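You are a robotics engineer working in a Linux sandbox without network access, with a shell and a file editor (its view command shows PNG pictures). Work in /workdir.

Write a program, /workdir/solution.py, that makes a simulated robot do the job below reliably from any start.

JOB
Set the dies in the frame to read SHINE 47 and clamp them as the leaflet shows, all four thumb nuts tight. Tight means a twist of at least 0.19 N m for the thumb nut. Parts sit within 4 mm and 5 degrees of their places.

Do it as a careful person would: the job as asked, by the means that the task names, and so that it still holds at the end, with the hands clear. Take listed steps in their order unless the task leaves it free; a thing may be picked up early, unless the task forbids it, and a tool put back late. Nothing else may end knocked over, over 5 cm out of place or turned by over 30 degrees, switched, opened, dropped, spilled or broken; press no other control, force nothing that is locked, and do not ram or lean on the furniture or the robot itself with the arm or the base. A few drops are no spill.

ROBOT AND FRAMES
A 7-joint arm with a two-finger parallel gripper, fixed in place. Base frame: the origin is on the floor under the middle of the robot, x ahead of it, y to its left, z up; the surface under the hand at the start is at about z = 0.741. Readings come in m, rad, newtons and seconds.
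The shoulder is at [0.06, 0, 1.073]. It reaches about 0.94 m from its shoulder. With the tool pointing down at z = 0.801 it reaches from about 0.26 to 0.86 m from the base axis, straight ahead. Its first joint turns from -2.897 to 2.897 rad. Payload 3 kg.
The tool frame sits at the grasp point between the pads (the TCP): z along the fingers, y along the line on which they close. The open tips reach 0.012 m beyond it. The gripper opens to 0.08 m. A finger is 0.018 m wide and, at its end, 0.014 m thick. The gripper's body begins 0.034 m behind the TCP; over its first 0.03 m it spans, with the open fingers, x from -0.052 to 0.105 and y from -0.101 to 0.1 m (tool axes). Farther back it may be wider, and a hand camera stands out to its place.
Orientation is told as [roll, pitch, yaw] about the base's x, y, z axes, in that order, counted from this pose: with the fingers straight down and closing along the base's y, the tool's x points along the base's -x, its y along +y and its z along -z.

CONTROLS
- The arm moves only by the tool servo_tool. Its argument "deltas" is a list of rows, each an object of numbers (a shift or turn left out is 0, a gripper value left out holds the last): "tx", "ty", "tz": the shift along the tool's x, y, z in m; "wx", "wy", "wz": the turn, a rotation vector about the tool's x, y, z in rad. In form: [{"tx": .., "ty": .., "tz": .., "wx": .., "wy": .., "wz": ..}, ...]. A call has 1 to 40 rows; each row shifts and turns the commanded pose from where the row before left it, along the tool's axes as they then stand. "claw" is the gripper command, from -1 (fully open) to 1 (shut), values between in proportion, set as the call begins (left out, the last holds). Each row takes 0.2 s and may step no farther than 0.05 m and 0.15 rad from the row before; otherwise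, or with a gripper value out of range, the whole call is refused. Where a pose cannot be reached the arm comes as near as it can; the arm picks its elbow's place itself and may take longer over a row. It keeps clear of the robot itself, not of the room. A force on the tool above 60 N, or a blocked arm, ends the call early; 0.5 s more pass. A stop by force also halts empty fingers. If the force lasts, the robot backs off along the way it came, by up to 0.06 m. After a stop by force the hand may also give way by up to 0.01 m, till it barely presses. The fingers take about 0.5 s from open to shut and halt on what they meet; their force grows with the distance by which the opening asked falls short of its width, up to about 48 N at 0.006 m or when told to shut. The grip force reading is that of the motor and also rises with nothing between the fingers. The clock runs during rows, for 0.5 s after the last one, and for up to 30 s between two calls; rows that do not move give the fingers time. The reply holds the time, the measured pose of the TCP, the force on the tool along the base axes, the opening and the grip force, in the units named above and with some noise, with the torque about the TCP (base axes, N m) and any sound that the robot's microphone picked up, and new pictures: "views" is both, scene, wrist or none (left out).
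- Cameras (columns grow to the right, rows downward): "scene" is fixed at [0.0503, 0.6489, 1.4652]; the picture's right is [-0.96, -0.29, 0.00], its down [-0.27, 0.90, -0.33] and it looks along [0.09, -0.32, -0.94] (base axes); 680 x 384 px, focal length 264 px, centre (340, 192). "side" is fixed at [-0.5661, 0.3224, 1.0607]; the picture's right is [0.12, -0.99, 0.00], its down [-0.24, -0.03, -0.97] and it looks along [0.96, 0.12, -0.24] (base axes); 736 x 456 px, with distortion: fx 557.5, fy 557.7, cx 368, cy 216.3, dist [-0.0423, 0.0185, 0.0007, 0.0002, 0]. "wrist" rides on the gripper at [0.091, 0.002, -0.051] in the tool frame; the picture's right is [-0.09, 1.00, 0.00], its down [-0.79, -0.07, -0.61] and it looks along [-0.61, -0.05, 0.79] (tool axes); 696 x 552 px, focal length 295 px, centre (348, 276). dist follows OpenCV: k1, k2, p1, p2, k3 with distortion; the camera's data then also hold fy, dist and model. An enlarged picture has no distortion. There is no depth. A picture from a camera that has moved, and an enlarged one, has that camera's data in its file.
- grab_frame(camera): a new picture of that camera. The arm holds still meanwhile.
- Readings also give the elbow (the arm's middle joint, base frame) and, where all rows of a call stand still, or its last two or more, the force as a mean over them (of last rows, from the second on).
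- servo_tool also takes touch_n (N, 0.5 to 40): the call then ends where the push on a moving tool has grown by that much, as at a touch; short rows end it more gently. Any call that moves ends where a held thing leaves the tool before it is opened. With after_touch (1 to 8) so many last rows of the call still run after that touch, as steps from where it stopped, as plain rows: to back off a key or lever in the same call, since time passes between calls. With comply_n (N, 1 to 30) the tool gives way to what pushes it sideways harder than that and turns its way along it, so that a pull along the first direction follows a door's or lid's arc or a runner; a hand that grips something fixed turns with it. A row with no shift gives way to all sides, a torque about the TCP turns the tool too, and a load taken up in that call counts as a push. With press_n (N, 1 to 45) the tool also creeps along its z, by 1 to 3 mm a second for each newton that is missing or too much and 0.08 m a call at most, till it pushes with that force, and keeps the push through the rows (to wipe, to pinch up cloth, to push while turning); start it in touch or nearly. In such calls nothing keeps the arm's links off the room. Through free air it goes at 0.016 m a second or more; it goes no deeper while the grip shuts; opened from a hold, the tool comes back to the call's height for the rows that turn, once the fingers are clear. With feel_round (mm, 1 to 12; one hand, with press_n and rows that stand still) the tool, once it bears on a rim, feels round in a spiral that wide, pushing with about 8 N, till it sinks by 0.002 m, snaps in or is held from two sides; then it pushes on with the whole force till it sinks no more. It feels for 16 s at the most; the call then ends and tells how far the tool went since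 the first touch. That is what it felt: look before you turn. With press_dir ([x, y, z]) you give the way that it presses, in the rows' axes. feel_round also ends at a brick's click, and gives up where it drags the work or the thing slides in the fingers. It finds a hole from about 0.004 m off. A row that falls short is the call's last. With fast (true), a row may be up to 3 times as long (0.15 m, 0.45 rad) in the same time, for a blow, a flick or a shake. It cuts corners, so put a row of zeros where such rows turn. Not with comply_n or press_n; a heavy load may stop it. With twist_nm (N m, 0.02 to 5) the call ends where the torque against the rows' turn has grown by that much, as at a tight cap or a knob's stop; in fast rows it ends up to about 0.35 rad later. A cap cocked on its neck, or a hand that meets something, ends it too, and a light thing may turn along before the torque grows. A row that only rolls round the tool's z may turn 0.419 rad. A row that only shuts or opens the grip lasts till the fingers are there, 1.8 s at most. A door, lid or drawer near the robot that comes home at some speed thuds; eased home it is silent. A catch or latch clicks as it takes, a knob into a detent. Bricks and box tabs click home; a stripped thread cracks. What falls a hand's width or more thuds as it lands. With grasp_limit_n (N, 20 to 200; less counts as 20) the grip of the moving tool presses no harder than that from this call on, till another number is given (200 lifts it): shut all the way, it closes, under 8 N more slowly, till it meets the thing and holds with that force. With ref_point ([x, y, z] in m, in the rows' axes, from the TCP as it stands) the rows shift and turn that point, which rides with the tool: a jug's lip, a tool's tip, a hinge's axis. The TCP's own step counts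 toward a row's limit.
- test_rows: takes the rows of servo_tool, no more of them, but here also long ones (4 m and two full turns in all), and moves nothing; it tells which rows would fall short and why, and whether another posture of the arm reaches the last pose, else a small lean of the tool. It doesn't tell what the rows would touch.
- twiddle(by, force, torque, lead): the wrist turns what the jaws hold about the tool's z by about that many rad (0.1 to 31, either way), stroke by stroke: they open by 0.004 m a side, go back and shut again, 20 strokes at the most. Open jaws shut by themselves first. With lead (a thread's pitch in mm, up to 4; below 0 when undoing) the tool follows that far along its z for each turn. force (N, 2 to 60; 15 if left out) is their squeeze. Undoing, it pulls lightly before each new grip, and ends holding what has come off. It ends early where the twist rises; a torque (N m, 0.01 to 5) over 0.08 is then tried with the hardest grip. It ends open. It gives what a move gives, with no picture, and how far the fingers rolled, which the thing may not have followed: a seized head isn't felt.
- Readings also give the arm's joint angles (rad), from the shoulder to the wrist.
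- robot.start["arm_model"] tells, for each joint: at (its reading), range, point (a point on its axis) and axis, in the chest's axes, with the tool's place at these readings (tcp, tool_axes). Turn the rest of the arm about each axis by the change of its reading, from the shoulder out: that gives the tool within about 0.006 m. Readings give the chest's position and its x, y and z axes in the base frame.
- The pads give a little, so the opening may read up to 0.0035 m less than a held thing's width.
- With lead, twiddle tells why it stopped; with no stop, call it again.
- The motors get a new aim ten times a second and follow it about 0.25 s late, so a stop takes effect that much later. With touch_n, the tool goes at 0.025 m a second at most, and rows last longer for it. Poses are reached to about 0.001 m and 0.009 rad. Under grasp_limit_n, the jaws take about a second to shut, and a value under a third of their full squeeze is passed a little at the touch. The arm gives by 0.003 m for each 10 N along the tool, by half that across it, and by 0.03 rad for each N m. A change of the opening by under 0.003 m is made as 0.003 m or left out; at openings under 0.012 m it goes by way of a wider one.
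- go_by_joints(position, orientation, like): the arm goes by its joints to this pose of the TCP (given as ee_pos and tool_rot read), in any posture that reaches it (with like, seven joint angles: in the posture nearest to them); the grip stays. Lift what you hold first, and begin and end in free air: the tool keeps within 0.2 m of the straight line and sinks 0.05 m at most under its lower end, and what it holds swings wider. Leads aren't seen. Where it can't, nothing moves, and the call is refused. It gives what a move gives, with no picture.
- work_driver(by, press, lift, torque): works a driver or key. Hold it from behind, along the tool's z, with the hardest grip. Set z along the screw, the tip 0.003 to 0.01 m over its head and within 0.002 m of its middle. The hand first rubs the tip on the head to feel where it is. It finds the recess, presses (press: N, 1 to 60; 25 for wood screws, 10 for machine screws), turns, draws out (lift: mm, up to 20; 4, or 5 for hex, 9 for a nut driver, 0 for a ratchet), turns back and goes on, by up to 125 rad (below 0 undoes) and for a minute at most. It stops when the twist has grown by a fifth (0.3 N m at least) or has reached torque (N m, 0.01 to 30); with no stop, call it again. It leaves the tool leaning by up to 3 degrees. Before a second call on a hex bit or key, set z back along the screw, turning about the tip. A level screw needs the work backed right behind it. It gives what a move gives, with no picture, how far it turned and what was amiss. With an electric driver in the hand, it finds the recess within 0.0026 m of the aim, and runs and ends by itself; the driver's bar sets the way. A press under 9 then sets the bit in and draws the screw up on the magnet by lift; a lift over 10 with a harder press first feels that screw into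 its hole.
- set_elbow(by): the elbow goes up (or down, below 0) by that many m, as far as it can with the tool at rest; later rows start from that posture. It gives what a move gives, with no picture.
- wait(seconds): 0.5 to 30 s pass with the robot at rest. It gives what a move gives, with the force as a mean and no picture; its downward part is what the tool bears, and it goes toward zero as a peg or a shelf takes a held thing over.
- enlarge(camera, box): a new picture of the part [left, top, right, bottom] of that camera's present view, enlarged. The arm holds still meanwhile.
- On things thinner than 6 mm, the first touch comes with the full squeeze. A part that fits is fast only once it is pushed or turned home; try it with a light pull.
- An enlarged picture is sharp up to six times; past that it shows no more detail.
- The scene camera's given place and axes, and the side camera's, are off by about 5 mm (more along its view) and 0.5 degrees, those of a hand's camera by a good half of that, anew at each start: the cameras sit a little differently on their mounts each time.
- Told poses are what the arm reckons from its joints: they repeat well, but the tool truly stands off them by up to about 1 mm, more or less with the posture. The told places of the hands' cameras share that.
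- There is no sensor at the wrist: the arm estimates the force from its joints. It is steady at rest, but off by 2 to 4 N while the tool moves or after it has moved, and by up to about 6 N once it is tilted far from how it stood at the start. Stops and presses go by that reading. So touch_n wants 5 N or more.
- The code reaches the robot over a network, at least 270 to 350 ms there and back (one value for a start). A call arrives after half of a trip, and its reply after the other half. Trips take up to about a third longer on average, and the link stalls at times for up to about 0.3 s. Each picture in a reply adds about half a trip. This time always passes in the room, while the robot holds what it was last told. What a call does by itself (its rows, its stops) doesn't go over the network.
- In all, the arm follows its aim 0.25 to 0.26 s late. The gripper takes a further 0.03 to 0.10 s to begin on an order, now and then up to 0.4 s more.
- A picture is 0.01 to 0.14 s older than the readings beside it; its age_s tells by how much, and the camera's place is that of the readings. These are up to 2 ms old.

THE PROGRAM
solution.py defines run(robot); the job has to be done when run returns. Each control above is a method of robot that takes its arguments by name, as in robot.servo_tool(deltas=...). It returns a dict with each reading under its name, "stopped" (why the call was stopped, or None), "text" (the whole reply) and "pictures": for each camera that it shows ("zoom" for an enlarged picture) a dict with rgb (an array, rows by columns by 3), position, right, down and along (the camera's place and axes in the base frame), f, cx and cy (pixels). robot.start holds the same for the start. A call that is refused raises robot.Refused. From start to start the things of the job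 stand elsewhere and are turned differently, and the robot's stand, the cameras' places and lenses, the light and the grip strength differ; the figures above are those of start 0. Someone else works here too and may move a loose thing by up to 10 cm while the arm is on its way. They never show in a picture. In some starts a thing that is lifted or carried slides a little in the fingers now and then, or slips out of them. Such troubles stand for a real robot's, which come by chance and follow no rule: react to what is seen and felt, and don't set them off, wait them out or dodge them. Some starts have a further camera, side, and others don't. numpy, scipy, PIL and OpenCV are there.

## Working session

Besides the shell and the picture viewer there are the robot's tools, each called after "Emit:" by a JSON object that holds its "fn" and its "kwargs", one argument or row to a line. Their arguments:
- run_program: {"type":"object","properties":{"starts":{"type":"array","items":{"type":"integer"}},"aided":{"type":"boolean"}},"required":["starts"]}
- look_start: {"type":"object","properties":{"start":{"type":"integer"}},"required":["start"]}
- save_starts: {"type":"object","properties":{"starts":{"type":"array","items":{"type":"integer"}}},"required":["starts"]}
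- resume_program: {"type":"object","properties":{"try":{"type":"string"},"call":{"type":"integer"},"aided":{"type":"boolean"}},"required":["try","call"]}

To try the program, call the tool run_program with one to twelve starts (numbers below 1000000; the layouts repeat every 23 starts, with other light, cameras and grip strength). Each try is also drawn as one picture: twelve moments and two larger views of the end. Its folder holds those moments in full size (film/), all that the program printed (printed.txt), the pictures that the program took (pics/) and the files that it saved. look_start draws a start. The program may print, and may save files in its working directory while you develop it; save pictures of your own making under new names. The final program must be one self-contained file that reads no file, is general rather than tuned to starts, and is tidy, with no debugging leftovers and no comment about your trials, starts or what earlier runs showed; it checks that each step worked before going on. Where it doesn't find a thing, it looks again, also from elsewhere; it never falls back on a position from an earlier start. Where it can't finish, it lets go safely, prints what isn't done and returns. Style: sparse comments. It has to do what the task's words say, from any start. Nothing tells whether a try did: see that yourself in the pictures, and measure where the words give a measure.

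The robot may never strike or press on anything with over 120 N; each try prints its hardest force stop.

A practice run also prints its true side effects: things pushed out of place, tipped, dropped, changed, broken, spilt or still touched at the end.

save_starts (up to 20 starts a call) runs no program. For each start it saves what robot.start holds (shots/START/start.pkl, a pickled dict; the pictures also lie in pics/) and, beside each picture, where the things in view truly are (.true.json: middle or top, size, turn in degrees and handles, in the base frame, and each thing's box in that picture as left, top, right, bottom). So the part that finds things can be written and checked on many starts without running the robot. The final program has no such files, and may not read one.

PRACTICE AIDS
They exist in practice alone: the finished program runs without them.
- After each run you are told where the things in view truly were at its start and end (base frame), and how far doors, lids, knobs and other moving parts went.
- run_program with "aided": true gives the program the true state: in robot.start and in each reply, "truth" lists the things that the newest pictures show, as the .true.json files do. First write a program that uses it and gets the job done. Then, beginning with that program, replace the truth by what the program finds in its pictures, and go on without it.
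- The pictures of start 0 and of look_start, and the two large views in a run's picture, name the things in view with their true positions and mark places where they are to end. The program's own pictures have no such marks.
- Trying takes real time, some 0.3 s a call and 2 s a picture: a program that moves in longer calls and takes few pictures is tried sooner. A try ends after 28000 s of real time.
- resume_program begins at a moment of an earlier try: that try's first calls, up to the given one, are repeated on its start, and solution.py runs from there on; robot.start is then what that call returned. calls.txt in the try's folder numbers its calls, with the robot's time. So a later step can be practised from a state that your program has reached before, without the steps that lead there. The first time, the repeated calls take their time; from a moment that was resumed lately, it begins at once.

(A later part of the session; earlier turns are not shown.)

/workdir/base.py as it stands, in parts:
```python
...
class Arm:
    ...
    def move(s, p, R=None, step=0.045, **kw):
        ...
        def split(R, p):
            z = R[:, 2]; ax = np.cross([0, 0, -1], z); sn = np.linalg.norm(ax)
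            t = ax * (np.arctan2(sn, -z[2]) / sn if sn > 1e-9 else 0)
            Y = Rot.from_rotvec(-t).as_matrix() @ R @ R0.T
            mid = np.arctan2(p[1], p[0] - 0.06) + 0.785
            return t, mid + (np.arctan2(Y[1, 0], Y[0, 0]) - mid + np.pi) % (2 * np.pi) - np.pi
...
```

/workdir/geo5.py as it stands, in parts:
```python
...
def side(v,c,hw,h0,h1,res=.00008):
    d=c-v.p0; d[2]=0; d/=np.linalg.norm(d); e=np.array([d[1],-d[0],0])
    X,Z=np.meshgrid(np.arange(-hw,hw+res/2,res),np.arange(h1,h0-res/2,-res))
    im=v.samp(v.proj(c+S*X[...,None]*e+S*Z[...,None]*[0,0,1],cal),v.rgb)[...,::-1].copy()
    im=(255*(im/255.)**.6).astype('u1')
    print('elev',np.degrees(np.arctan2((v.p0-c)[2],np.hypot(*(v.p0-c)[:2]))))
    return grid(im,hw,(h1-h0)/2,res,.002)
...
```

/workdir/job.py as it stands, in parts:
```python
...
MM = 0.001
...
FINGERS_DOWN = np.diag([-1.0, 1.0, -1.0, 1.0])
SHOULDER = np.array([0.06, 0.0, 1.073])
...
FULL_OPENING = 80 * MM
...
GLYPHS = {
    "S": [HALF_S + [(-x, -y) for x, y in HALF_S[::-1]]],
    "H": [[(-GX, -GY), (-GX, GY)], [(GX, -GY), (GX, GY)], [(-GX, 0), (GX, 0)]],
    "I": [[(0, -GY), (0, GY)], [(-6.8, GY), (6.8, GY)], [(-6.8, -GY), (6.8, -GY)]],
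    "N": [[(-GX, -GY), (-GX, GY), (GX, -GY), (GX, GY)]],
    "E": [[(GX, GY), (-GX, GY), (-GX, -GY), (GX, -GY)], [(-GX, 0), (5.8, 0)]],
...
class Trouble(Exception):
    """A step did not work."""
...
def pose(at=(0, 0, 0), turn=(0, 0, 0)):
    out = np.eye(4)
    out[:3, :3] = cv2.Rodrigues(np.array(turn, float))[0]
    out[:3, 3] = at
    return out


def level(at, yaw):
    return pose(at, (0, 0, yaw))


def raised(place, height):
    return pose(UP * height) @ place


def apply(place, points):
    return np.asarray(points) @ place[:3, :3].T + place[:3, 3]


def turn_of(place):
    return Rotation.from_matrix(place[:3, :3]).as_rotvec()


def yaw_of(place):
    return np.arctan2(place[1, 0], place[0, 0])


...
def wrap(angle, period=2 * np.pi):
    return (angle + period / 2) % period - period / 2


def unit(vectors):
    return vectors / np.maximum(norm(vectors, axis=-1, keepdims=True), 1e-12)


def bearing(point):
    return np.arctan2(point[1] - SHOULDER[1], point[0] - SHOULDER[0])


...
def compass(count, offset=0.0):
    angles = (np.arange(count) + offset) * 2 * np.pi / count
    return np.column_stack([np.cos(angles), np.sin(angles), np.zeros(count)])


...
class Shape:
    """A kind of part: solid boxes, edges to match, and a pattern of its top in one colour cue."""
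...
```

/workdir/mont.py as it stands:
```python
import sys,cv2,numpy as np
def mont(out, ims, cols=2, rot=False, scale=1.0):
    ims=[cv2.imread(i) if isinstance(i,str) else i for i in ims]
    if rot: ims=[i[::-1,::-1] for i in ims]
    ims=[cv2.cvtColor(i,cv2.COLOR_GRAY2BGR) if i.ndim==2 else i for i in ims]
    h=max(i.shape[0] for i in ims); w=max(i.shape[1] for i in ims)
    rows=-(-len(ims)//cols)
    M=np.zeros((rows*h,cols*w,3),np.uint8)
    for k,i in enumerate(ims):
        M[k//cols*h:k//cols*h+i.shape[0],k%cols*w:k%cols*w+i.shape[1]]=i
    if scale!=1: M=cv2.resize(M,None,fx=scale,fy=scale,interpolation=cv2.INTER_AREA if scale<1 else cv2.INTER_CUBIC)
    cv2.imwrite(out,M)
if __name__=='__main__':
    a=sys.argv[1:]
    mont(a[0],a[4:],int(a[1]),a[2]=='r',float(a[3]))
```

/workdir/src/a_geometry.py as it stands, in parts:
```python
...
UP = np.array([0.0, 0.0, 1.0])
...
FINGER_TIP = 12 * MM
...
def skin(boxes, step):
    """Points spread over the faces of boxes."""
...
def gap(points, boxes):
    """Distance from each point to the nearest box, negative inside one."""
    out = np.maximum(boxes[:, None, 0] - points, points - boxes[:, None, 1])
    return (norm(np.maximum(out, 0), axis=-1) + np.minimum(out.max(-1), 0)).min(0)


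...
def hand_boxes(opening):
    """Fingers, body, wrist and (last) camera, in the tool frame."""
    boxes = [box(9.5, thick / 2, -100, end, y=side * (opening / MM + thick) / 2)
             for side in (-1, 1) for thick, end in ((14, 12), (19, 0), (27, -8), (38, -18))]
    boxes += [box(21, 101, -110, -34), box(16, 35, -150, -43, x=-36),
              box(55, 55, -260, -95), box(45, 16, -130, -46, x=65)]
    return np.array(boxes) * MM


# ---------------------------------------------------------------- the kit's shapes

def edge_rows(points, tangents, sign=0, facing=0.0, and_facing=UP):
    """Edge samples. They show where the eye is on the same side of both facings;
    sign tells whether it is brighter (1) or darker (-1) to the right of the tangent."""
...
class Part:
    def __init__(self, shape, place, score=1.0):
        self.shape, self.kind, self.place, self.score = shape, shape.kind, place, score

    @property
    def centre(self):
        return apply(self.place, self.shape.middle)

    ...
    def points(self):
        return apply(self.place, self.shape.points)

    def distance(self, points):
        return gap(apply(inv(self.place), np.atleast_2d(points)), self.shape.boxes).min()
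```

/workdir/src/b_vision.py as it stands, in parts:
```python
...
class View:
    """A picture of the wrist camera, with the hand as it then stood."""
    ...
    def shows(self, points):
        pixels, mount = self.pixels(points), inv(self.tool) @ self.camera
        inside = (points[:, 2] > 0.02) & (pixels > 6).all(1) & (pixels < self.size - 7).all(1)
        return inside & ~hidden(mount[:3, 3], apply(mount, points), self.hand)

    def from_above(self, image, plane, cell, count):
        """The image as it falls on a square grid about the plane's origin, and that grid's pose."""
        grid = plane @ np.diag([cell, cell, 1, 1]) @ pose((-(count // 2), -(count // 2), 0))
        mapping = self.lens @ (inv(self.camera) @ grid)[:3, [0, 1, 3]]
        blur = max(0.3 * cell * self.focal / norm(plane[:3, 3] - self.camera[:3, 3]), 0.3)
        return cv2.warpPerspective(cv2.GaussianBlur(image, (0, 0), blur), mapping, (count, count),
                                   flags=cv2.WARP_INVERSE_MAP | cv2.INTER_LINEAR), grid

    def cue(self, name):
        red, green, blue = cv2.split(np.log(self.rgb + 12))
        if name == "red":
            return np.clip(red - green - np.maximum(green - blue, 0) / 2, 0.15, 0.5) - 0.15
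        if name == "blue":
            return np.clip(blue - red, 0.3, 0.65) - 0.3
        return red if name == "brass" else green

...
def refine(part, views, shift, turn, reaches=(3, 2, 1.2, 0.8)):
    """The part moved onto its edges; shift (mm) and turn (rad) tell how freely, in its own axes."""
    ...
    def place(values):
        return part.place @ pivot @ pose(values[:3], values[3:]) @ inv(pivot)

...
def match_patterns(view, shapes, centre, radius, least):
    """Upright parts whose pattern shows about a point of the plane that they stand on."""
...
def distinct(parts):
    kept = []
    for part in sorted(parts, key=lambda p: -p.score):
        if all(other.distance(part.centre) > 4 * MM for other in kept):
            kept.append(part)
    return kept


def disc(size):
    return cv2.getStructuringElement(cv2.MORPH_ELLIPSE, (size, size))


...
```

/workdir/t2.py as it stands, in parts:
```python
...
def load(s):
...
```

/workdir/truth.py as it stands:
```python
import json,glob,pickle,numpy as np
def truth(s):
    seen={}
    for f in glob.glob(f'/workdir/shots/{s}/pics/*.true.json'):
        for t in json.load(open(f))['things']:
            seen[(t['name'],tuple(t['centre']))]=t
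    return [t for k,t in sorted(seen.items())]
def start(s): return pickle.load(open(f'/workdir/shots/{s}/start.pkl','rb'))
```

View /workdir/v/a.png

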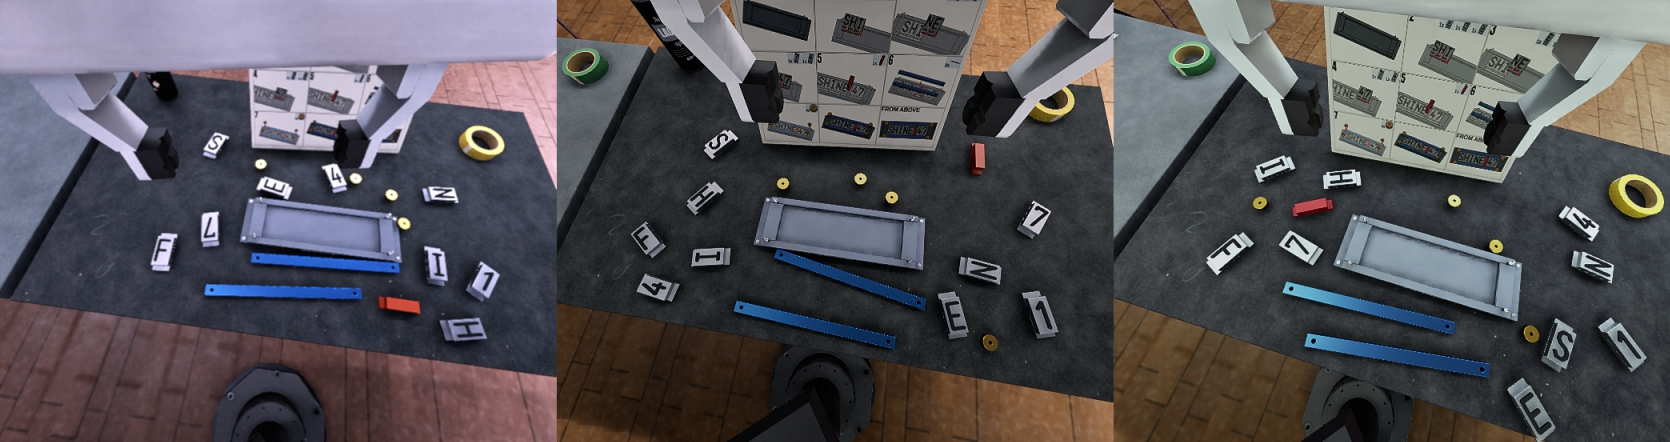

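```bash
cd /workdir && python3 - <<'E'
s=open('src/b_vision.py').read()
s=s.replace('''        red, green, blue = cv2.split(np.log(self.rgb + 12))
''','''        logs = np.log(self.rgb + 12)
        tints = (logs - logs[..., 1:2])[::4, ::4].reshape(-1, 3)
        cast = np.median(tints[np.argsort(norm(tints, axis=1))[:len(tints) // 2]], axis=0)
        red, green, blue = cv2.split(logs - cast)
''')
open('src/b_vision.py','w').write(s)
E
cat > src/c_arm.py <<'E'
# ---------------------------------------------------------------- the arm

def upright_tool(at, yaw, pitch=0.0):
    return level(at, yaw) @ pose(turn=(0, pitch, 0)) @ FINGERS_DOWN


def lean_and_twist(tool):
    """The tool's lean from straight down, and its yaw counted from the middle of the wrist's range."""
    lean = unit(np.array([tool[1, 2], -tool[0, 2], 0])) * np.arccos(np.clip(-tool[2, 2], -1, 1))
    return lean, wrap(yaw_of(pose(turn=-lean) @ tool @ FINGERS_DOWN) - bearing(tool[:3, 3]) - np.pi / 4)


def reachable(tool):
    flange = tool[:3, 3] - 0.207 * tool[:3, 2] - SHOULDER
    wrist = flange - 0.088 * unit(flange - flange @ tool[:3, 2] * tool[:3, 2])
    near = min(norm(flange[:2]), norm((tool[:3, 3] - SHOULDER)[:2]))
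    return norm(wrist) < 0.714 and near > 0.24 and abs(lean_and_twist(tool)[1]) < 2.68


def between(start, goal, step=0.04):
    """Poses on the straight way to the goal, turning the way that the wrist's range allows."""
    (lean, twist), (end_lean, end_twist) = lean_and_twist(start), lean_and_twist(goal)
    yaw = twist + bearing(start[:3, 3]) + np.pi / 4
    turn = end_twist + bearing(goal[:3, 3]) + np.pi / 4 - yaw
    shift = goal[:3, 3] - start[:3, 3]
    count = 1 + int(max(norm(shift) / step, np.hypot(turn, norm(end_lean - lean)) / 0.13))
    return [pose(start[:3, 3] + shift * t, lean + (end_lean - lean) * t) @ upright_tool((0, 0, 0), yaw + turn * t)
            for t in np.arange(1, count + 1) / count]


class Arm:
    def __init__(self, robot):
        self.robot, self.reading = robot, robot.start
        self.correction = np.eye(4)
        self.held = None
        self.first_view = self.look()
        self.mount = inv(self.tool) @ self.first_view.camera

    @property
    def tool(self):
        turn = Rotation.from_euler("xyz", self.reading["tool_rot"]).as_rotvec()
        return pose(self.reading["ee_pos"], turn) @ FINGERS_DOWN

    @property
    def opening(self):
        return self.reading["width"]

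    def look(self):
        picture = self.robot.grab_frame(camera="wrist")["pictures"]["wrist"]
        return View(picture, self.tool, self.opening, self.correction)

    def zoom(self, points):
        size = self.first_view.size
        pixels = np.clip(self.first_view.pixels(apply(inv(self.tool @ self.mount), points)), 0, size)
        half = size * np.clip(((np.ptp(pixels, axis=0) + 60) / size).max(), 0.25, 0.98) / 2
        middle = np.clip((pixels.min(0) + pixels.max(0)) / 2, half, size - half)
        reply = self.robot.enlarge(camera="wrist", box=[int(v) for v in (*(middle - half), *(middle + half))])
        return View(reply["pictures"]["zoom"], self.tool, self.opening, self.correction)

    def follow(self, poses, **options):
        """Runs through the poses; tells whether a touch ended the move."""
        steps = [inv(a) @ b for a, b in zip([self.tool] + poses, poses)]
        rows = [dict(zip(("tx", "ty", "tz", "wx", "wy", "wz"), map(float, (*step[:3, 3], *turn_of(step)))))
                for step in steps] + [{}]
        for first in range(0, len(rows), 40):
            self.reading = self.robot.servo_tool(deltas=rows[first:first + 40], **options)
            stopped = self.reading["stopped"]
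            if self.held and ("left the tool" in (stopped or "") or self.opening < 8 * MM):
                raise Trouble(f"the {self.held.kind} slipped out")
            if stopped and not options:
                raise Trouble(stopped)
            if stopped:
                return True
        return False

    def error(self, goal):
        off = inv(goal) @ self.tool
        return norm(off[:3, 3]), norm(turn_of(off))

    def settle(self, goal):
        """Removes the last small error; the motors skip tiny steps, so it goes by way of a detour."""
        for _ in range(3):
            shift, turn = self.error(goal)
            if shift < 0.35 * MM and turn < 0.003:
                return
            self.follow(between(self.tool, raised(goal, 2 * MM) @ pose(turn=(0, 0, 0.015)))
                        + [goal])
        shift, turn = self.error(goal)
        if shift > 1.5 * MM or turn > 0.02:
            raise Trouble("the hand fell short of its pose")

    def ease(self, goal, touch=8):
        """A gentle straight move that ends at a touch; tells whether it arrived."""
        self.follow(between(self.tool, goal, 4 * MM), touch_n=touch)
        return self.error(goal)[0] < 2 * MM

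    def rise(self, height):
        self.follow(between(self.tool, raised(self.tool, height), 0.012))

    def grip(self, opening):
        claw = float(np.clip(1 - 2 * opening / FULL_OPENING, -1, 1))
        self.reading = self.robot.servo_tool(deltas=[{}] * 5, claw=claw)


E
cat > src/d_bench.py <<'E'
# ---------------------------------------------------------------- what lies where

class Bench:
    """The frame, the loose parts, and a map of the free table round them."""

    CELL, COUNT = 4 * MM, 401
    CLUTTER_HEIGHT = 0.30

    def __init__(self, frame, views):
        self.frame, self.parts = frame, []
        self.height, self.mm = frame.place[2, 3], frame.shape.mm
        self.shapes = {kind: Shape(kind, self.mm / MM) for kind in (*GLYPHS, "spacer", "bar", "nut")}
        self.table = self._map_table(views)
        self.off_table = self._depth(~self.table)
        self.open_air = self._depth(self._clutter_free())

    def at(self, x, y, z, yaw=0.0):
        """A pose given in the kit's mm on the frame."""
        return self.frame.place @ level(np.multiply((x, y, z), self.mm), yaw)

    def cells(self, points):
        index = np.rint(apply(inv(self.frame.place), points)[..., :2] / self.CELL).astype(int) + self.COUNT // 2
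        index = np.clip(index, 0, self.COUNT - 1)
        return index[..., 1], index[..., 0]

    def spots(self, mask):
        rows, columns = np.nonzero(mask)
        return apply(self.frame.place, (np.column_stack([columns, rows, 0 * rows + self.COUNT // 2])
                                        - self.COUNT // 2) * self.CELL)

    def _depth(self, mask):
        return (ndimage.distance_transform_edt(mask) - ndimage.distance_transform_edt(~mask)) * self.CELL

    def _map_table(self, views):
        """Grows the even, dark surface outward from the frame, picture by picture."""
        under_frame = np.zeros((self.COUNT, self.COUNT), bool)
        under_frame[self.cells(self.frame.points)] = True
        bare = np.zeros_like(under_frame)
        ring, ground = abs(self._depth(~under_frame) - 0.03) < 0.02, self.spots(~bare)
        for view in sorted(views, key=lambda v: norm(v.camera[:3, 3] - self.frame.centre)):
            top, _ = view.from_above(np.log(view.rgb + 12), self.frame.place, self.CELL, self.COUNT)
            rough = ndimage.gaussian_gradient_magnitude(top, (1, 1), axes=(0, 1)).max(2)
            shown = view.shows(apply(inv(view.camera), ground)).reshape(bare.shape)
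            labels = ndimage.label(ndimage.binary_opening(shown & (rough < 0.06), disc(3)))[0]
            seeds = (bare | ring) & (labels > 0)
            for label in np.flatnonzero(np.bincount(labels[seeds]) > 60):
                if abs(np.median(top[labels == label], axis=0) - np.median(top[seeds], axis=0)).max() < 0.4:
                    bare |= labels == label
        table = cv2.dilate(np.uint8(bare | ring | under_frame), disc(5))
        return cv2.morphologyEx(table, cv2.MORPH_CLOSE, disc(13)) > 0

    def _clutter_free(self):
        """Whatever stands on or beyond the table counts as tall; the robot's own side is free."""
        free = np.uint8(self.table)
        front = np.argwhere(self.table[:self.COUNT // 2])[:, ::-1]
        robot = np.column_stack(self.cells(SHOULDER + 0.4 * compass(16)))[:, ::-1]
        cv2.fillConvexPoly(free, cv2.convexHull(np.int32(np.vstack([front, front - (0, 40), robot]))), 1)
        return free > 0


E
cat src/[a-z]_*.py > job.py
cat > t4.py <<'E'
from t2 import *
from mont import mont
ims=[]
for s in (1,2,3,4,9,10,15,19,21,22):
    Vs,C,f=load(s); t=time.time(); b=Bench(f,Vs); t=time.time()-t
    im=np.clip(Vs[3].from_above(Vs[3].rgb,f.place,b.CELL,b.COUNT)[0],0,255).astype('u1')[...,::-1].copy()
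    for m,c in ((b.table,(0,255,0)),(b.open_air>0,(0,0,255))):
        cv2.drawContours(im,cv2.findContours(np.uint8(m),cv2.RETR_LIST,cv2.CHAIN_APPROX_NONE)[0],-1,c,1)
    ims.append(im[::-1][60:310])
print(t)
mont('v/a.png',ims,4)
E
python3 t4.py
```

```text
Traceback (most recent call last):
  File "/workdir/t4.py", line 5, in <module>
    Vs,C,f=load(s); t=time.time(); b=Bench(f,Vs); t=time.time()-t
                                     ~~~~~^^^^^^
  File "/workdir/job.py", line 552, in __init__
    self.table = self._map_table(views)
                 ~~~~~~~~~~~~~~~^^^^^^^
  File "/workdir/job.py", line 581, in _map_table
    rough = ndimage.gaussian_gradient_magnitude(top, (1, 1), axes=(0, 1)).max(2)
            ~~~~~~~~~~~~~~~~~~~~~~~~~~~~~~~~~~~^^^^^^^^^^^^^^^^^^^^^^^^^^
RuntimeError: sequence argument must have length equal to input rank
```

View /workdir/v/a.png

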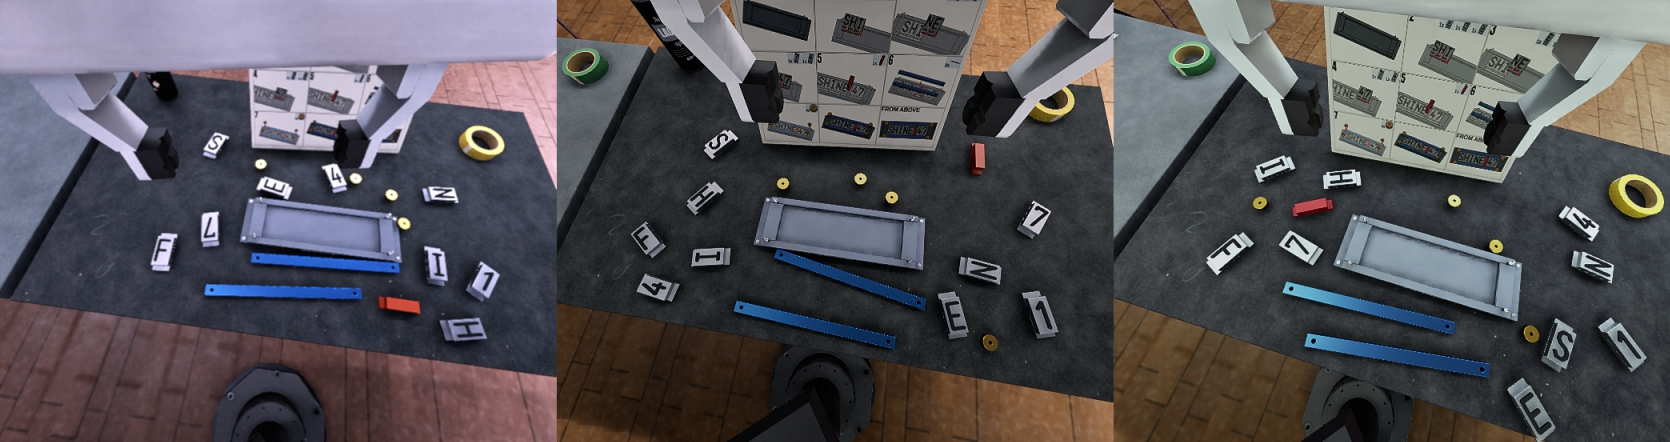

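```bash
cd /workdir && sed -i 's/rough = ndimage.gaussian_gradient_magnitude(top, (1, 1), axes=(0, 1)).max(2)/rough = np.max([ndimage.gaussian_gradient_magnitude(colour, 1) for colour in cv2.split(top)], axis=0)/' src/d_bench.py && cat src/[a-z]_*.py > job.py && rm v/a.png && python3 t4.py
```

```text
1.229341745376587
```

View /workdir/v/a.png

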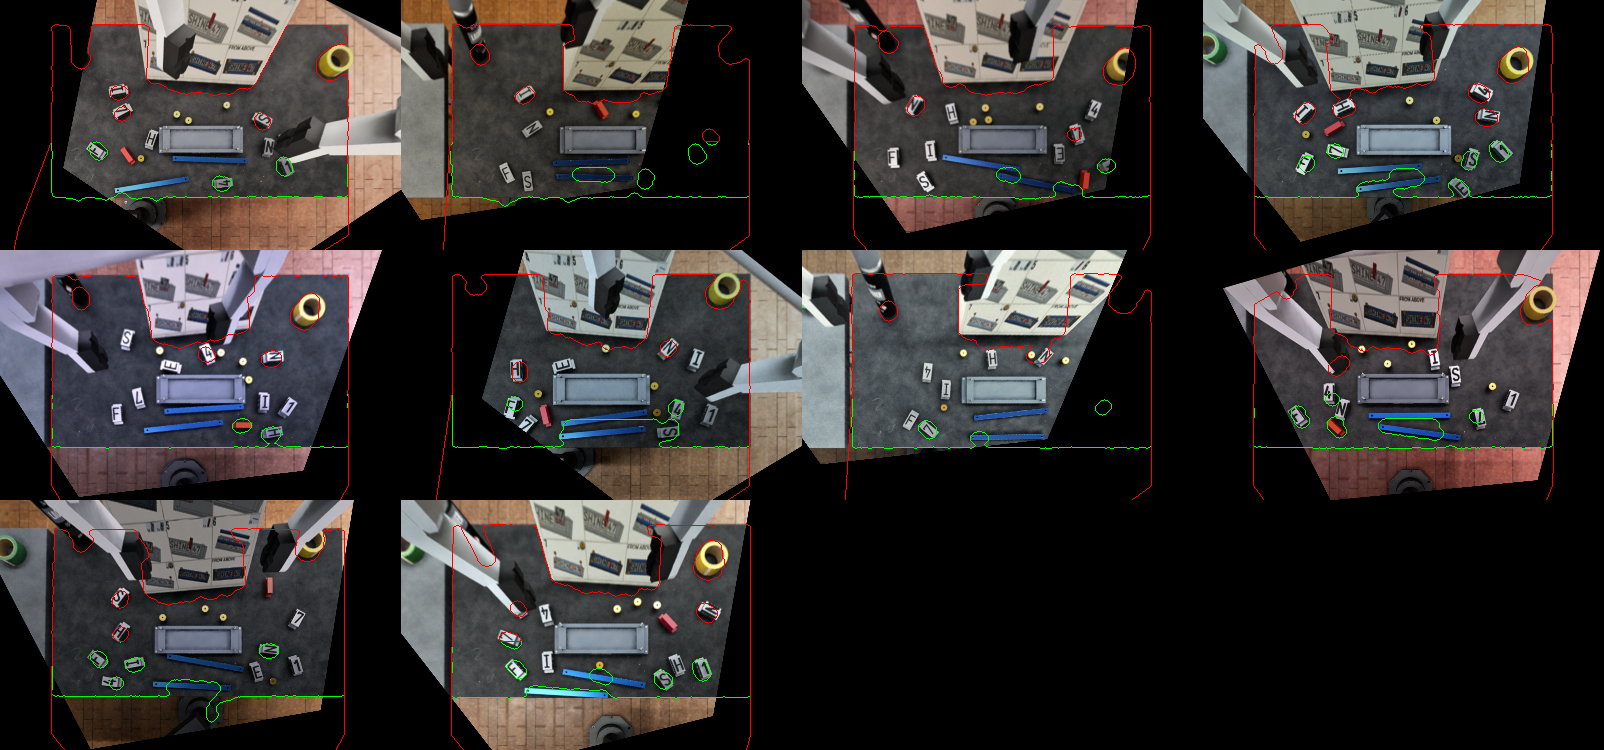

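```bash
cd /workdir && cat > src/d_bench.py <<'E'
# ---------------------------------------------------------------- what lies where

class Bench:
    """The frame, the loose parts, and a map of the table round them."""

    CELL, COUNT = 4 * MM, 401
    CLUTTER_HEIGHT = 0.30

    def __init__(self, frame, views):
        self.frame, self.parts = frame, []
        self.height, self.mm = frame.place[2, 3], frame.shape.mm
        self.shapes = {kind: Shape(kind, self.mm / MM) for kind in (*GLYPHS, "spacer", "bar", "nut")}
        self.bare = self._bare_table(views)
        self._map_clutter()

    def at(self, x, y, z, yaw=0.0):
        """A pose given in the kit's mm on the frame."""
        return self.frame.place @ level(np.multiply((x, y, z), self.mm), yaw)

    def cells(self, points):
        index = np.rint(apply(inv(self.frame.place), points)[..., :2] / self.CELL).astype(int) + self.COUNT // 2
        index = np.clip(index, 0, self.COUNT - 1)
        return index[..., 1], index[..., 0]

    def spots(self, mask):
        rows, columns = (np.argwhere(mask) - self.COUNT // 2).T * self.CELL
        return apply(self.frame.place, np.column_stack([columns, rows, 0 * rows]))

    def solid_points(self, ignore=None):
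        return np.vstack([part.points for part in [self.frame, *self.parts] if part is not ignore])

    def _depth(self, mask):
        return (ndimage.distance_transform_edt(mask) - ndimage.distance_transform_edt(~mask)) * self.CELL

    def _relief(self, points, width):
        heights = np.zeros((self.COUNT, self.COUNT))
        np.maximum.at(heights, self.cells(points), points[:, 2] - self.height)
        return cv2.dilate(heights, disc(width))

    def _bare_table(self, views):
        """Grows the even, dark surface outward from the frame, picture by picture."""
        bare = np.zeros((self.COUNT, self.COUNT), bool)
        ring, ground = abs(self._depth(self._relief(self.frame.points, 3) == 0) - 0.03) < 0.02, self.spots(~bare)
        for view in sorted(views, key=lambda v: norm(v.camera[:3, 3] - self.frame.centre)):
            top, _ = view.from_above(np.log(view.rgb + 12), self.frame.place, self.CELL, self.COUNT)
            rough = np.max([ndimage.gaussian_gradient_magnitude(colour, 1) for colour in cv2.split(top)], axis=0)
            shown = view.shows(apply(inv(view.camera), ground)).reshape(bare.shape)
            labels = ndimage.label(ndimage.binary_opening(shown & (rough < 0.06), disc(3)))[0]
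            seeds = (bare | ring) & (labels > 0)
            for label in np.flatnonzero(np.bincount(labels[seeds]) > 60):
                if abs(np.median(top[labels == label], axis=0) - np.median(top[seeds], axis=0)).max() < 0.4:
                    bare |= labels == label
        return bare

    def _map_clutter(self):
        """What is neither table nor a known part counts as tall, except on the robot's own side."""
        self.bare |= self._relief(self.solid_points(), 5) > 0
        free = cv2.morphologyEx(cv2.dilate(np.uint8(self.bare), disc(3)), cv2.MORPH_CLOSE, disc(13))
        self.inland = self._depth(free > 0)
        front = np.argwhere(free[:self.COUNT // 2])[:, ::-1]
        robot = np.column_stack(self.cells(SHOULDER + 0.4 * compass(16)))[:, ::-1]
        cv2.fillConvexPoly(free, cv2.convexHull(np.int32(np.vstack([front, front - (0, 40), robot]))), 1)
        broad = cv2.dilate(cv2.morphologyEx(1 - free, cv2.MORPH_OPEN, np.ones((41, 41))), disc(15)) > 0
        self.off_leaflet, self.off_clutter = self._depth((free > 0) | ~broad), self._depth((free > 0) | broad)

    def room(self, points):
        """How far the points keep from clutter and from the leaflet, which leans back."""
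        heights = points[:, 2] - self.height
        low = heights < self.CLUTTER_HEIGHT
        here = self.cells(points[low])
        ahead = self.cells(points[low] - 0.45 * np.outer(heights[low], self.frame.place[:3, 1]))
        leaflet = np.maximum(self.off_leaflet[here], self.off_leaflet[ahead])
        return np.minimum(leaflet, self.off_clutter[here] - 0.015).min(initial=1.0)

    def clearance(self, place, boxes, obstacles):
        """The gap from boxes at a pose to the table and to the obstacle points."""
        local = apply(inv(place), obstacles)
        local = local[((local > boxes.min((0, 1)) - 0.02) & (local < boxes.max((0, 1)) + 0.02)).all(1)]
        lowest = place[2, 3] + (boxes * place[2, :3]).min(1).sum(1).min()
        return gap(local, boxes).min(initial=min(0.02, lowest - self.height + 2 * MM))

    def route(self, start, goal, opening, held):
        """Poses that lead over the parts and round the clutter."""
        body = hand_points(opening)
        if held:
            body = np.vstack([body, held.points])
        relief = self._relief(self.solid_points(), 9) + self.height + 8 * MM

        def turned_as(tool, at):
            return pose(at - tool[:3, 3]) @ tool

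        hub = self.at(0, -50, 0)[:3, 3]
        detours = ([], [turned_as(start, goal[:3, 3])], [turned_as(goal, start[:3, 3])],
                   [turned_as(start, hub), turned_as(goal, hub)])
        wanted = min(0.01, self.room(apply(start, body)), self.room(apply(goal, body))) - 5 * MM
        for floor, detour in product((0, self.height + self.CLUTTER_HEIGHT + 0.04), detours):
            height = max(start[2, 3], goal[2, 3], floor)
            corners = [raised(corner, height - corner[2, 3]) for corner in (start, *detour, goal)]
            way = [tool for a, b in zip(corners, corners[1:]) for tool in between(a, b, 0.012)]
            swept = np.vstack([apply(tool, body) for tool in way])
            if self.room(swept) > wanted and all(reachable(tool, 6 * MM) for tool in way):
                break
        extra = max(0, (relief[self.cells(swept)] - swept[:, 2]).max())
        corners = [start, *(raised(corner, extra) for corner in corners), goal]
        return [tool for a, b in zip(corners, corners[1:]) for tool in between(a, b, 0.025 if held else 0.04)]

    def update(self, view, centre, radius):
        """Brings the list of parts up to date with a picture."""
        known, unseen = [], []
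        for part in self.parts:
            if view.shows(apply(inv(view.camera), part.points)).mean() < 0.9:
                unseen.append(part)
            elif refine(part, [view], (0.3, 0.3, 0.1), (1e-3, 1e-3, 0.005), (2,)).score > 0.6:
                known.append(part)
        found = [part for part in self._detect(view, centre, radius)
                 if not any(old.kind == part.kind and old.overlaps(part) for old in known)]
        self.parts = found + [old for old in known + unseen if not any(old.overlaps(part) for part in found)]
        if found:
            self._map_clutter()

    def _detect(self, view, centre, radius):
        ground, eye, found = np.array([*centre[:2], self.height]), view.camera[:3, 3], []
        for kinds, likeness, agreement in ((GLYPHS, 0.74, 0.66), (["spacer"], 0.65, 0.5),
                                           (["bar"], 0.65, 0.7), (["nut"], 0.65, 0.62)):
            below = [self.frame] + [part for part in self.parts if part.kind not in kinds and part.fixed]
            support = self._relief(np.vstack([part.points for part in below]), 1)
            for hit in distinct(match_patterns(view, [self.shapes[kind] for kind in kinds], ground, radius, likeness)):
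                ray = eye - apply(hit.place, hit.shape.pattern_height * UP)
                hit.place = pose(ray / ray[2] * np.median(support[self.cells(hit.points)])) @ hit.place
                whole = view.shows(apply(inv(view.camera), hit.points)).mean() > 0.97
                if whole and self.inland[self.cells(hit.centre)] > -0.045:
                    part = refine(hit, [view], (5, 5, 0.5), (0.005, 0.005, 0.1), (4, 3, 2, 1.5))
                    if part.score > agreement:
                        found.append(Part(part.shape, part.place, hit.score))
        return distinct(found)


E
python3 - <<'E'
s=open('/workdir/src/a_geometry.py').read()
s=s.replace('''    return np.array(boxes) * MM

''','''    return np.array(boxes) * MM


def hand_points(opening):
    return skin(hand_boxes(opening), 0.03)

''',1)
s=s.replace('''shape.kind, place, score
''','''shape.kind, place, score
        self.fixed = False
''')
s=s.replace('''    def distance(self, points):
        return gap(apply(inv(self.place), np.atleast_2d(points)), self.shape.boxes).min()
''','''    def overlaps(self, other):
        return min(gap(apply(inv(a.place), [b.centre]), a.shape.boxes)[0]
                   for a, b in ((self, other), (other, self))) < 3 * MM
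''')
open('/workdir/src/a_geometry.py','w').write(s)
s=open('/workdir/src/b_vision.py').read()
s=s.replace("if all(other.distance(part.centre) > 4 * MM for other in kept):","if not any(other.overlaps(part) for other in kept):")
open('/workdir/src/b_vision.py','w').write(s)
s=open('/workdir/src/c_arm.py').read()
s=s.replace("def reachable(tool):","def reachable(tool, slack=0.0):").replace("norm(wrist) < 0.714 and near > 0.24 and abs(lean_and_twist(tool)[1]) < 2.68","norm(wrist) < 0.713 + slack and near > 0.24 - slack and abs(lean_and_twist(tool)[1]) < 2.62 + 20 * slack")
open('/workdir/src/c_arm.py','w').write(s)
E
cat > src/e_grasp.py <<'E'
# ---------------------------------------------------------------- grasps

Grasp = namedtuple("Grasp", "cost hold width opening final")


def holds(shape):
    """Ways to hold a part, the preferred first. Only a final one can put it into the frame."""
    ends, sides = (0, np.pi), (-np.pi / 2, np.pi / 2)
    if shape.kind == "nut":
        ways = [(0, yaw, 26, (0, 0, 7)) for yaw in np.arange(24) * np.pi / 12]
    elif shape.kind == "bar":
        ways = [(0, yaw, 20, (0, 0, 3.5)) for yaw in ends]
    else:
        across = np.ptp(shape.bounds[:, 0]) / shape.mm
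        ways = [(0, yaw, 62, (0, 0, 10)) for yaw in ends]
        ways += [(10 + abs(y) / 4, yaw, across, (0, y, 5)) for yaw in sides for y in (0, -11, 11, -22, 22)]
    options = []
    for (cost, yaw, width, tips), pitch in product(ways, np.arange(-5, 6) * 0.13):
        final = cost == 0 and abs(pitch) < (0.1 if shape.kind in ("nut", "bar") else 0.2)
        corner = 9 * MM * abs(np.sin(pitch))
        hold = upright_tool(np.multiply(tips, shape.mm) + corner * UP, yaw, pitch) @ pose((0, 0, -FINGER_TIP))
        options.append(Grasp(max(cost, 0 if final else 10) + 12 * abs(pitch), hold, width * shape.mm, 0, final))
    return sorted(options, key=lambda option: option.cost)


def awkwardness(bench, tool, opening, obstacles):
    """A cost for working with the hand at this pose; infinite where it cannot."""
    if not (reachable(tool) and reachable(raised(tool, 0.04))):
        return np.inf
    clear = min(bench.clearance(raised(tool, up), hand_boxes(opening), obstacles) for up in (0, 0.012))
    if clear < 0.5 * MM:
        return np.inf
    room = bench.room(apply(tool, hand_points(opening)))
    return max(0, 4 - clear / MM) ** 2 + 0.6 * max(0, 8 - room / MM) + 0.15 * lean_and_twist(tool)[1] ** 2


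def tools_for(target, shape, in_hand):
    """The tool poses that put a held part on its target."""
    period = np.pi / 6 if shape.kind == "nut" else shape.period
    return [target @ level((0, 0, 0), yaw) @ inv(in_hand) for yaw in np.arange(0, 6.2, period)]


def plan_grasp(bench, part, target, obstacles):
    best = Grasp(np.inf, None, 0, 0, False)
    for grasp in holds(part.shape):
        if grasp.cost >= best.cost:
            break
        if grasp.final and not any(map(reachable, tools_for(target, part.shape, inv(grasp.hold)))):
            grasp = grasp._replace(cost=grasp.cost + 10, final=False)
        for spare, extra in ((13 * MM, 0), (6 * MM, 2)):
            opening = min(FULL_OPENING, grasp.width + spare)
            cost = grasp.cost + extra + awkwardness(bench, part.place @ grasp.hold, opening, obstacles)
            if cost < best.cost:
                best = grasp._replace(cost=cost, opening=opening)
    return best


E
cat src/[a-z]_*.py > job.py
cat > t5.py <<'E'
from t2 import *
for s in (1,2,3,4,9,10,15,19,21,22):
    Vs,C,f=load(s); b=Bench(f,Vs); t=time.time()
    for v,c in zip(Vs,C): b.update(v,c,.36)
    t1=time.time(); o=[]
    for p in sorted(b.parts,key=lambda p:p.kind):
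        g=plan_grasp(b,p,b.at(0,0,8),b.solid_points(p))
        o.append(f"{p.kind[:2]}:{g.cost:.0f}"+('' if g.final else f"!(r{norm((p.centre-SHOULDER)[:2]):.3f})"))
    print(s,len(b.parts),' '.join(o),round(t1-t,1),round(time.time()-t1,1))
E
python3 t5.py
```

```text
1 17 1:2 4:0 7:0 E:18!(r0.875) F:0 H:0 I:0 N:0 S:13!(r0.840) ba:0 ba:inf!(r0.585) nu:0 nu:0 nu:0 nu:0 sp:21 sp:0 7.1 2.0
2 16 1:0 4:0 7:0 E:0 F:0 H:15!(r0.842) I:0 N:0 S:0 ba:0 ba:6 nu:0 nu:0 nu:0 nu:12!(r0.795) sp:17!(r0.652) 7.1 1.7
3 17 1:0 4:0 7:0 E:0 F:0 H:0 I:0 N:0 S:0 ba:2 ba:0 nu:0 nu:0 nu:11 nu:0 sp:21 sp:0 7.8 1.9
4 16 1:0 4:0 7:0 E:0 F:0 H:17 I:0 N:0 S:0 ba:0 ba:0 nu:0 nu:0 nu:0 nu:0 sp:0 6.4 2.1
9 15 1:0 4:13!(r0.749) 7:0 E:0 F:0 H:0 I:0 N:0 S:17!(r0.856) ba:0 ba:inf!(r0.534) nu:0 nu:8 nu:0 nu:14!(r0.668) 7.2 3.1
10 16 1:0 4:0 7:0 E:0 F:0 H:0 I:16!(r0.866) N:13!(r0.826) S:0 ba:0 ba:0 nu:7 nu:0 nu:0 nu:4 sp:0 6.6 1.7
15 16 1:0 4:0 7:0 E:13!(r0.833) F:0 H:10!(r0.633) I:0 N:2 S:0 ba:0 ba:0 nu:0 nu:0 nu:2 nu:0 sp:0 7.7 1.3
19 16 1:0 4:0 7:0 E:13!(r0.839) F:0 H:13!(r0.826) I:14!(r0.778) N:0 S:0 ba:0 ba:0 nu:0 nu:16!(r0.841) nu:24!(r0.828) nu:0 sp:0 6.9 2.2
21 13 1:0 4:0 F:0 H:0 N:0 S:0 ba:0 ba:0 nu:0 nu:0 nu:0 nu:0 sp:0 7.5 1.1
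22 16 1:0 4:12!(r0.802) 7:2 E:19!(r0.881) F:0 H:0 I:0 N:2 S:0 ba:0 ba:0 nu:0 nu:0 nu:0 nu:0 sp:0 6.3 1.6
```

```bash
cd /workdir && python3 - <<'E'
s=open('/workdir/src/d_bench.py').read()
s=s.replace('''            if view.shows(apply(inv(view.camera), part.points)).mean() < 0.9:
''','''            inside = norm((part.points - centre)[:, :2], axis=1).max() < radius - 0.02
            if not (inside and view.shows_all(part)):
''')
s=s.replace('''                whole = view.shows(apply(inv(view.camera), hit.points)).mean() > 0.97
                if whole and self.inland''','''                if view.shows_all(hit) and self.inland''')
open('/workdir/src/d_bench.py','w').write(s)
s=open('/workdir/src/b_vision.py').read()
s=s.replace('''    def from_above(''','''    def shows_all(self, part):
        return self.shows(apply(inv(self.camera), part.points[::5])).mean() > 0.97

    def from_above(''')
open('/workdir/src/b_vision.py','w').write(s)
E
cat src/[a-z]_*.py > job.py
cat > t6.py <<'E'
from t2 import *
for s in (1,2,3,9,21):
    Vs,C,f=load(s); b=Bench(f,Vs); t=time.time()
    for v,c in zip(Vs,C): b.update(v,c,.36)
    print(s,len(b.parts),b.mm)
    for p in b.parts:
        L=inv(f.place)@p.place
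        if p.kind=='bar': print('  bar',L[:3,3]*1e3,np.degrees(yaw_of(L)),'gaps',[round(gap(apply(L,[[x*b.mm,0,.005]]),f.shape.boxes)[0]*1e3-10*b.mm*1e3,1) for x in (-150,-75,0,75,150)])
        if p.kind=='spacer': print('  sp',L[:3,3]*1e3,p.score,b.inland[b.cells(p.centre)])
E
python3 t6.py | sed 's/np.float64//g'
```

```text
1 17 0.0009286771663224286
  sp [-601.58  -51.64   -0.11] 0.7274851 0.028
  sp [-288.38  -62.16   -0.  ] 0.89518625 0.15620499351813308
  bar [-192.91 -176.42   -0.21] 9.287810369423735 gaps [(212.3), (157.9), (119.1), (104.8), (93.6)]
  bar [ 35.28 -78.09  -0.4 ] 178.0293582272614 gaps [(23.8), (20.1), (17.7), (15.3), (12.9)]
2 16 0.0009490823547721091
  sp [-10.82 119.69   0.04] 0.682675 0.0468187996428785
  bar [ -32.61 -145.33   -0.61] 178.82622231833952 gaps [(86.6), (85.1), (83.6), (82.2), (80.9)]
  bar [-45.49 -85.94  -0.32] -178.20629616701714 gaps [(19.8), (22.0), (24.3), (26.5), (33.1)]
3 17 0.000974139431388647
  sp [-598.33  -75.8     0.02] 0.7095478 0.024
  bar [-83.58 -92.24  -0.74] 170.59183608727812 gaps [(52.8), (40.9), (28.9), (17.0), (46.6)]
  bar [ 132.62 -169.94   -0.67] 168.79516880682425 gaps [(167.6), (124.4), (106.6), (92.4), (78.2)]
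  sp [ 317.41 -158.37   -0.18] 0.8903564 0.05261178575186362
9 16 0.0009831744733987315
  bar [ -57.26 -142.99    0.23] -173.98370117779263 gaps [(63.6), (71.4), (79.1), (86.8), (98.5)]
  bar [ 11.92 -75.1   -0.36] -176.52528135535493 gaps [(2.3), (6.7), (11.2), (15.7), (20.2)]
  sp [ 162.02 -138.28    0.12] 0.85057193 0.084
21 14 0.0009144290617719214
  bar [ -41.63 -180.38    0.04] 177.0277852362927 gaps [(128.0), (124.5), (120.9), (117.4), (114.8)]
  sp [266.14 207.07   0.31] 0.73385704 0.08944271909999159
  bar [ 27.6  -90.85  -0.12] 170.05944042462156 gaps [(55.1), (43.2), (31.4), (19.6), (7.7)]
```

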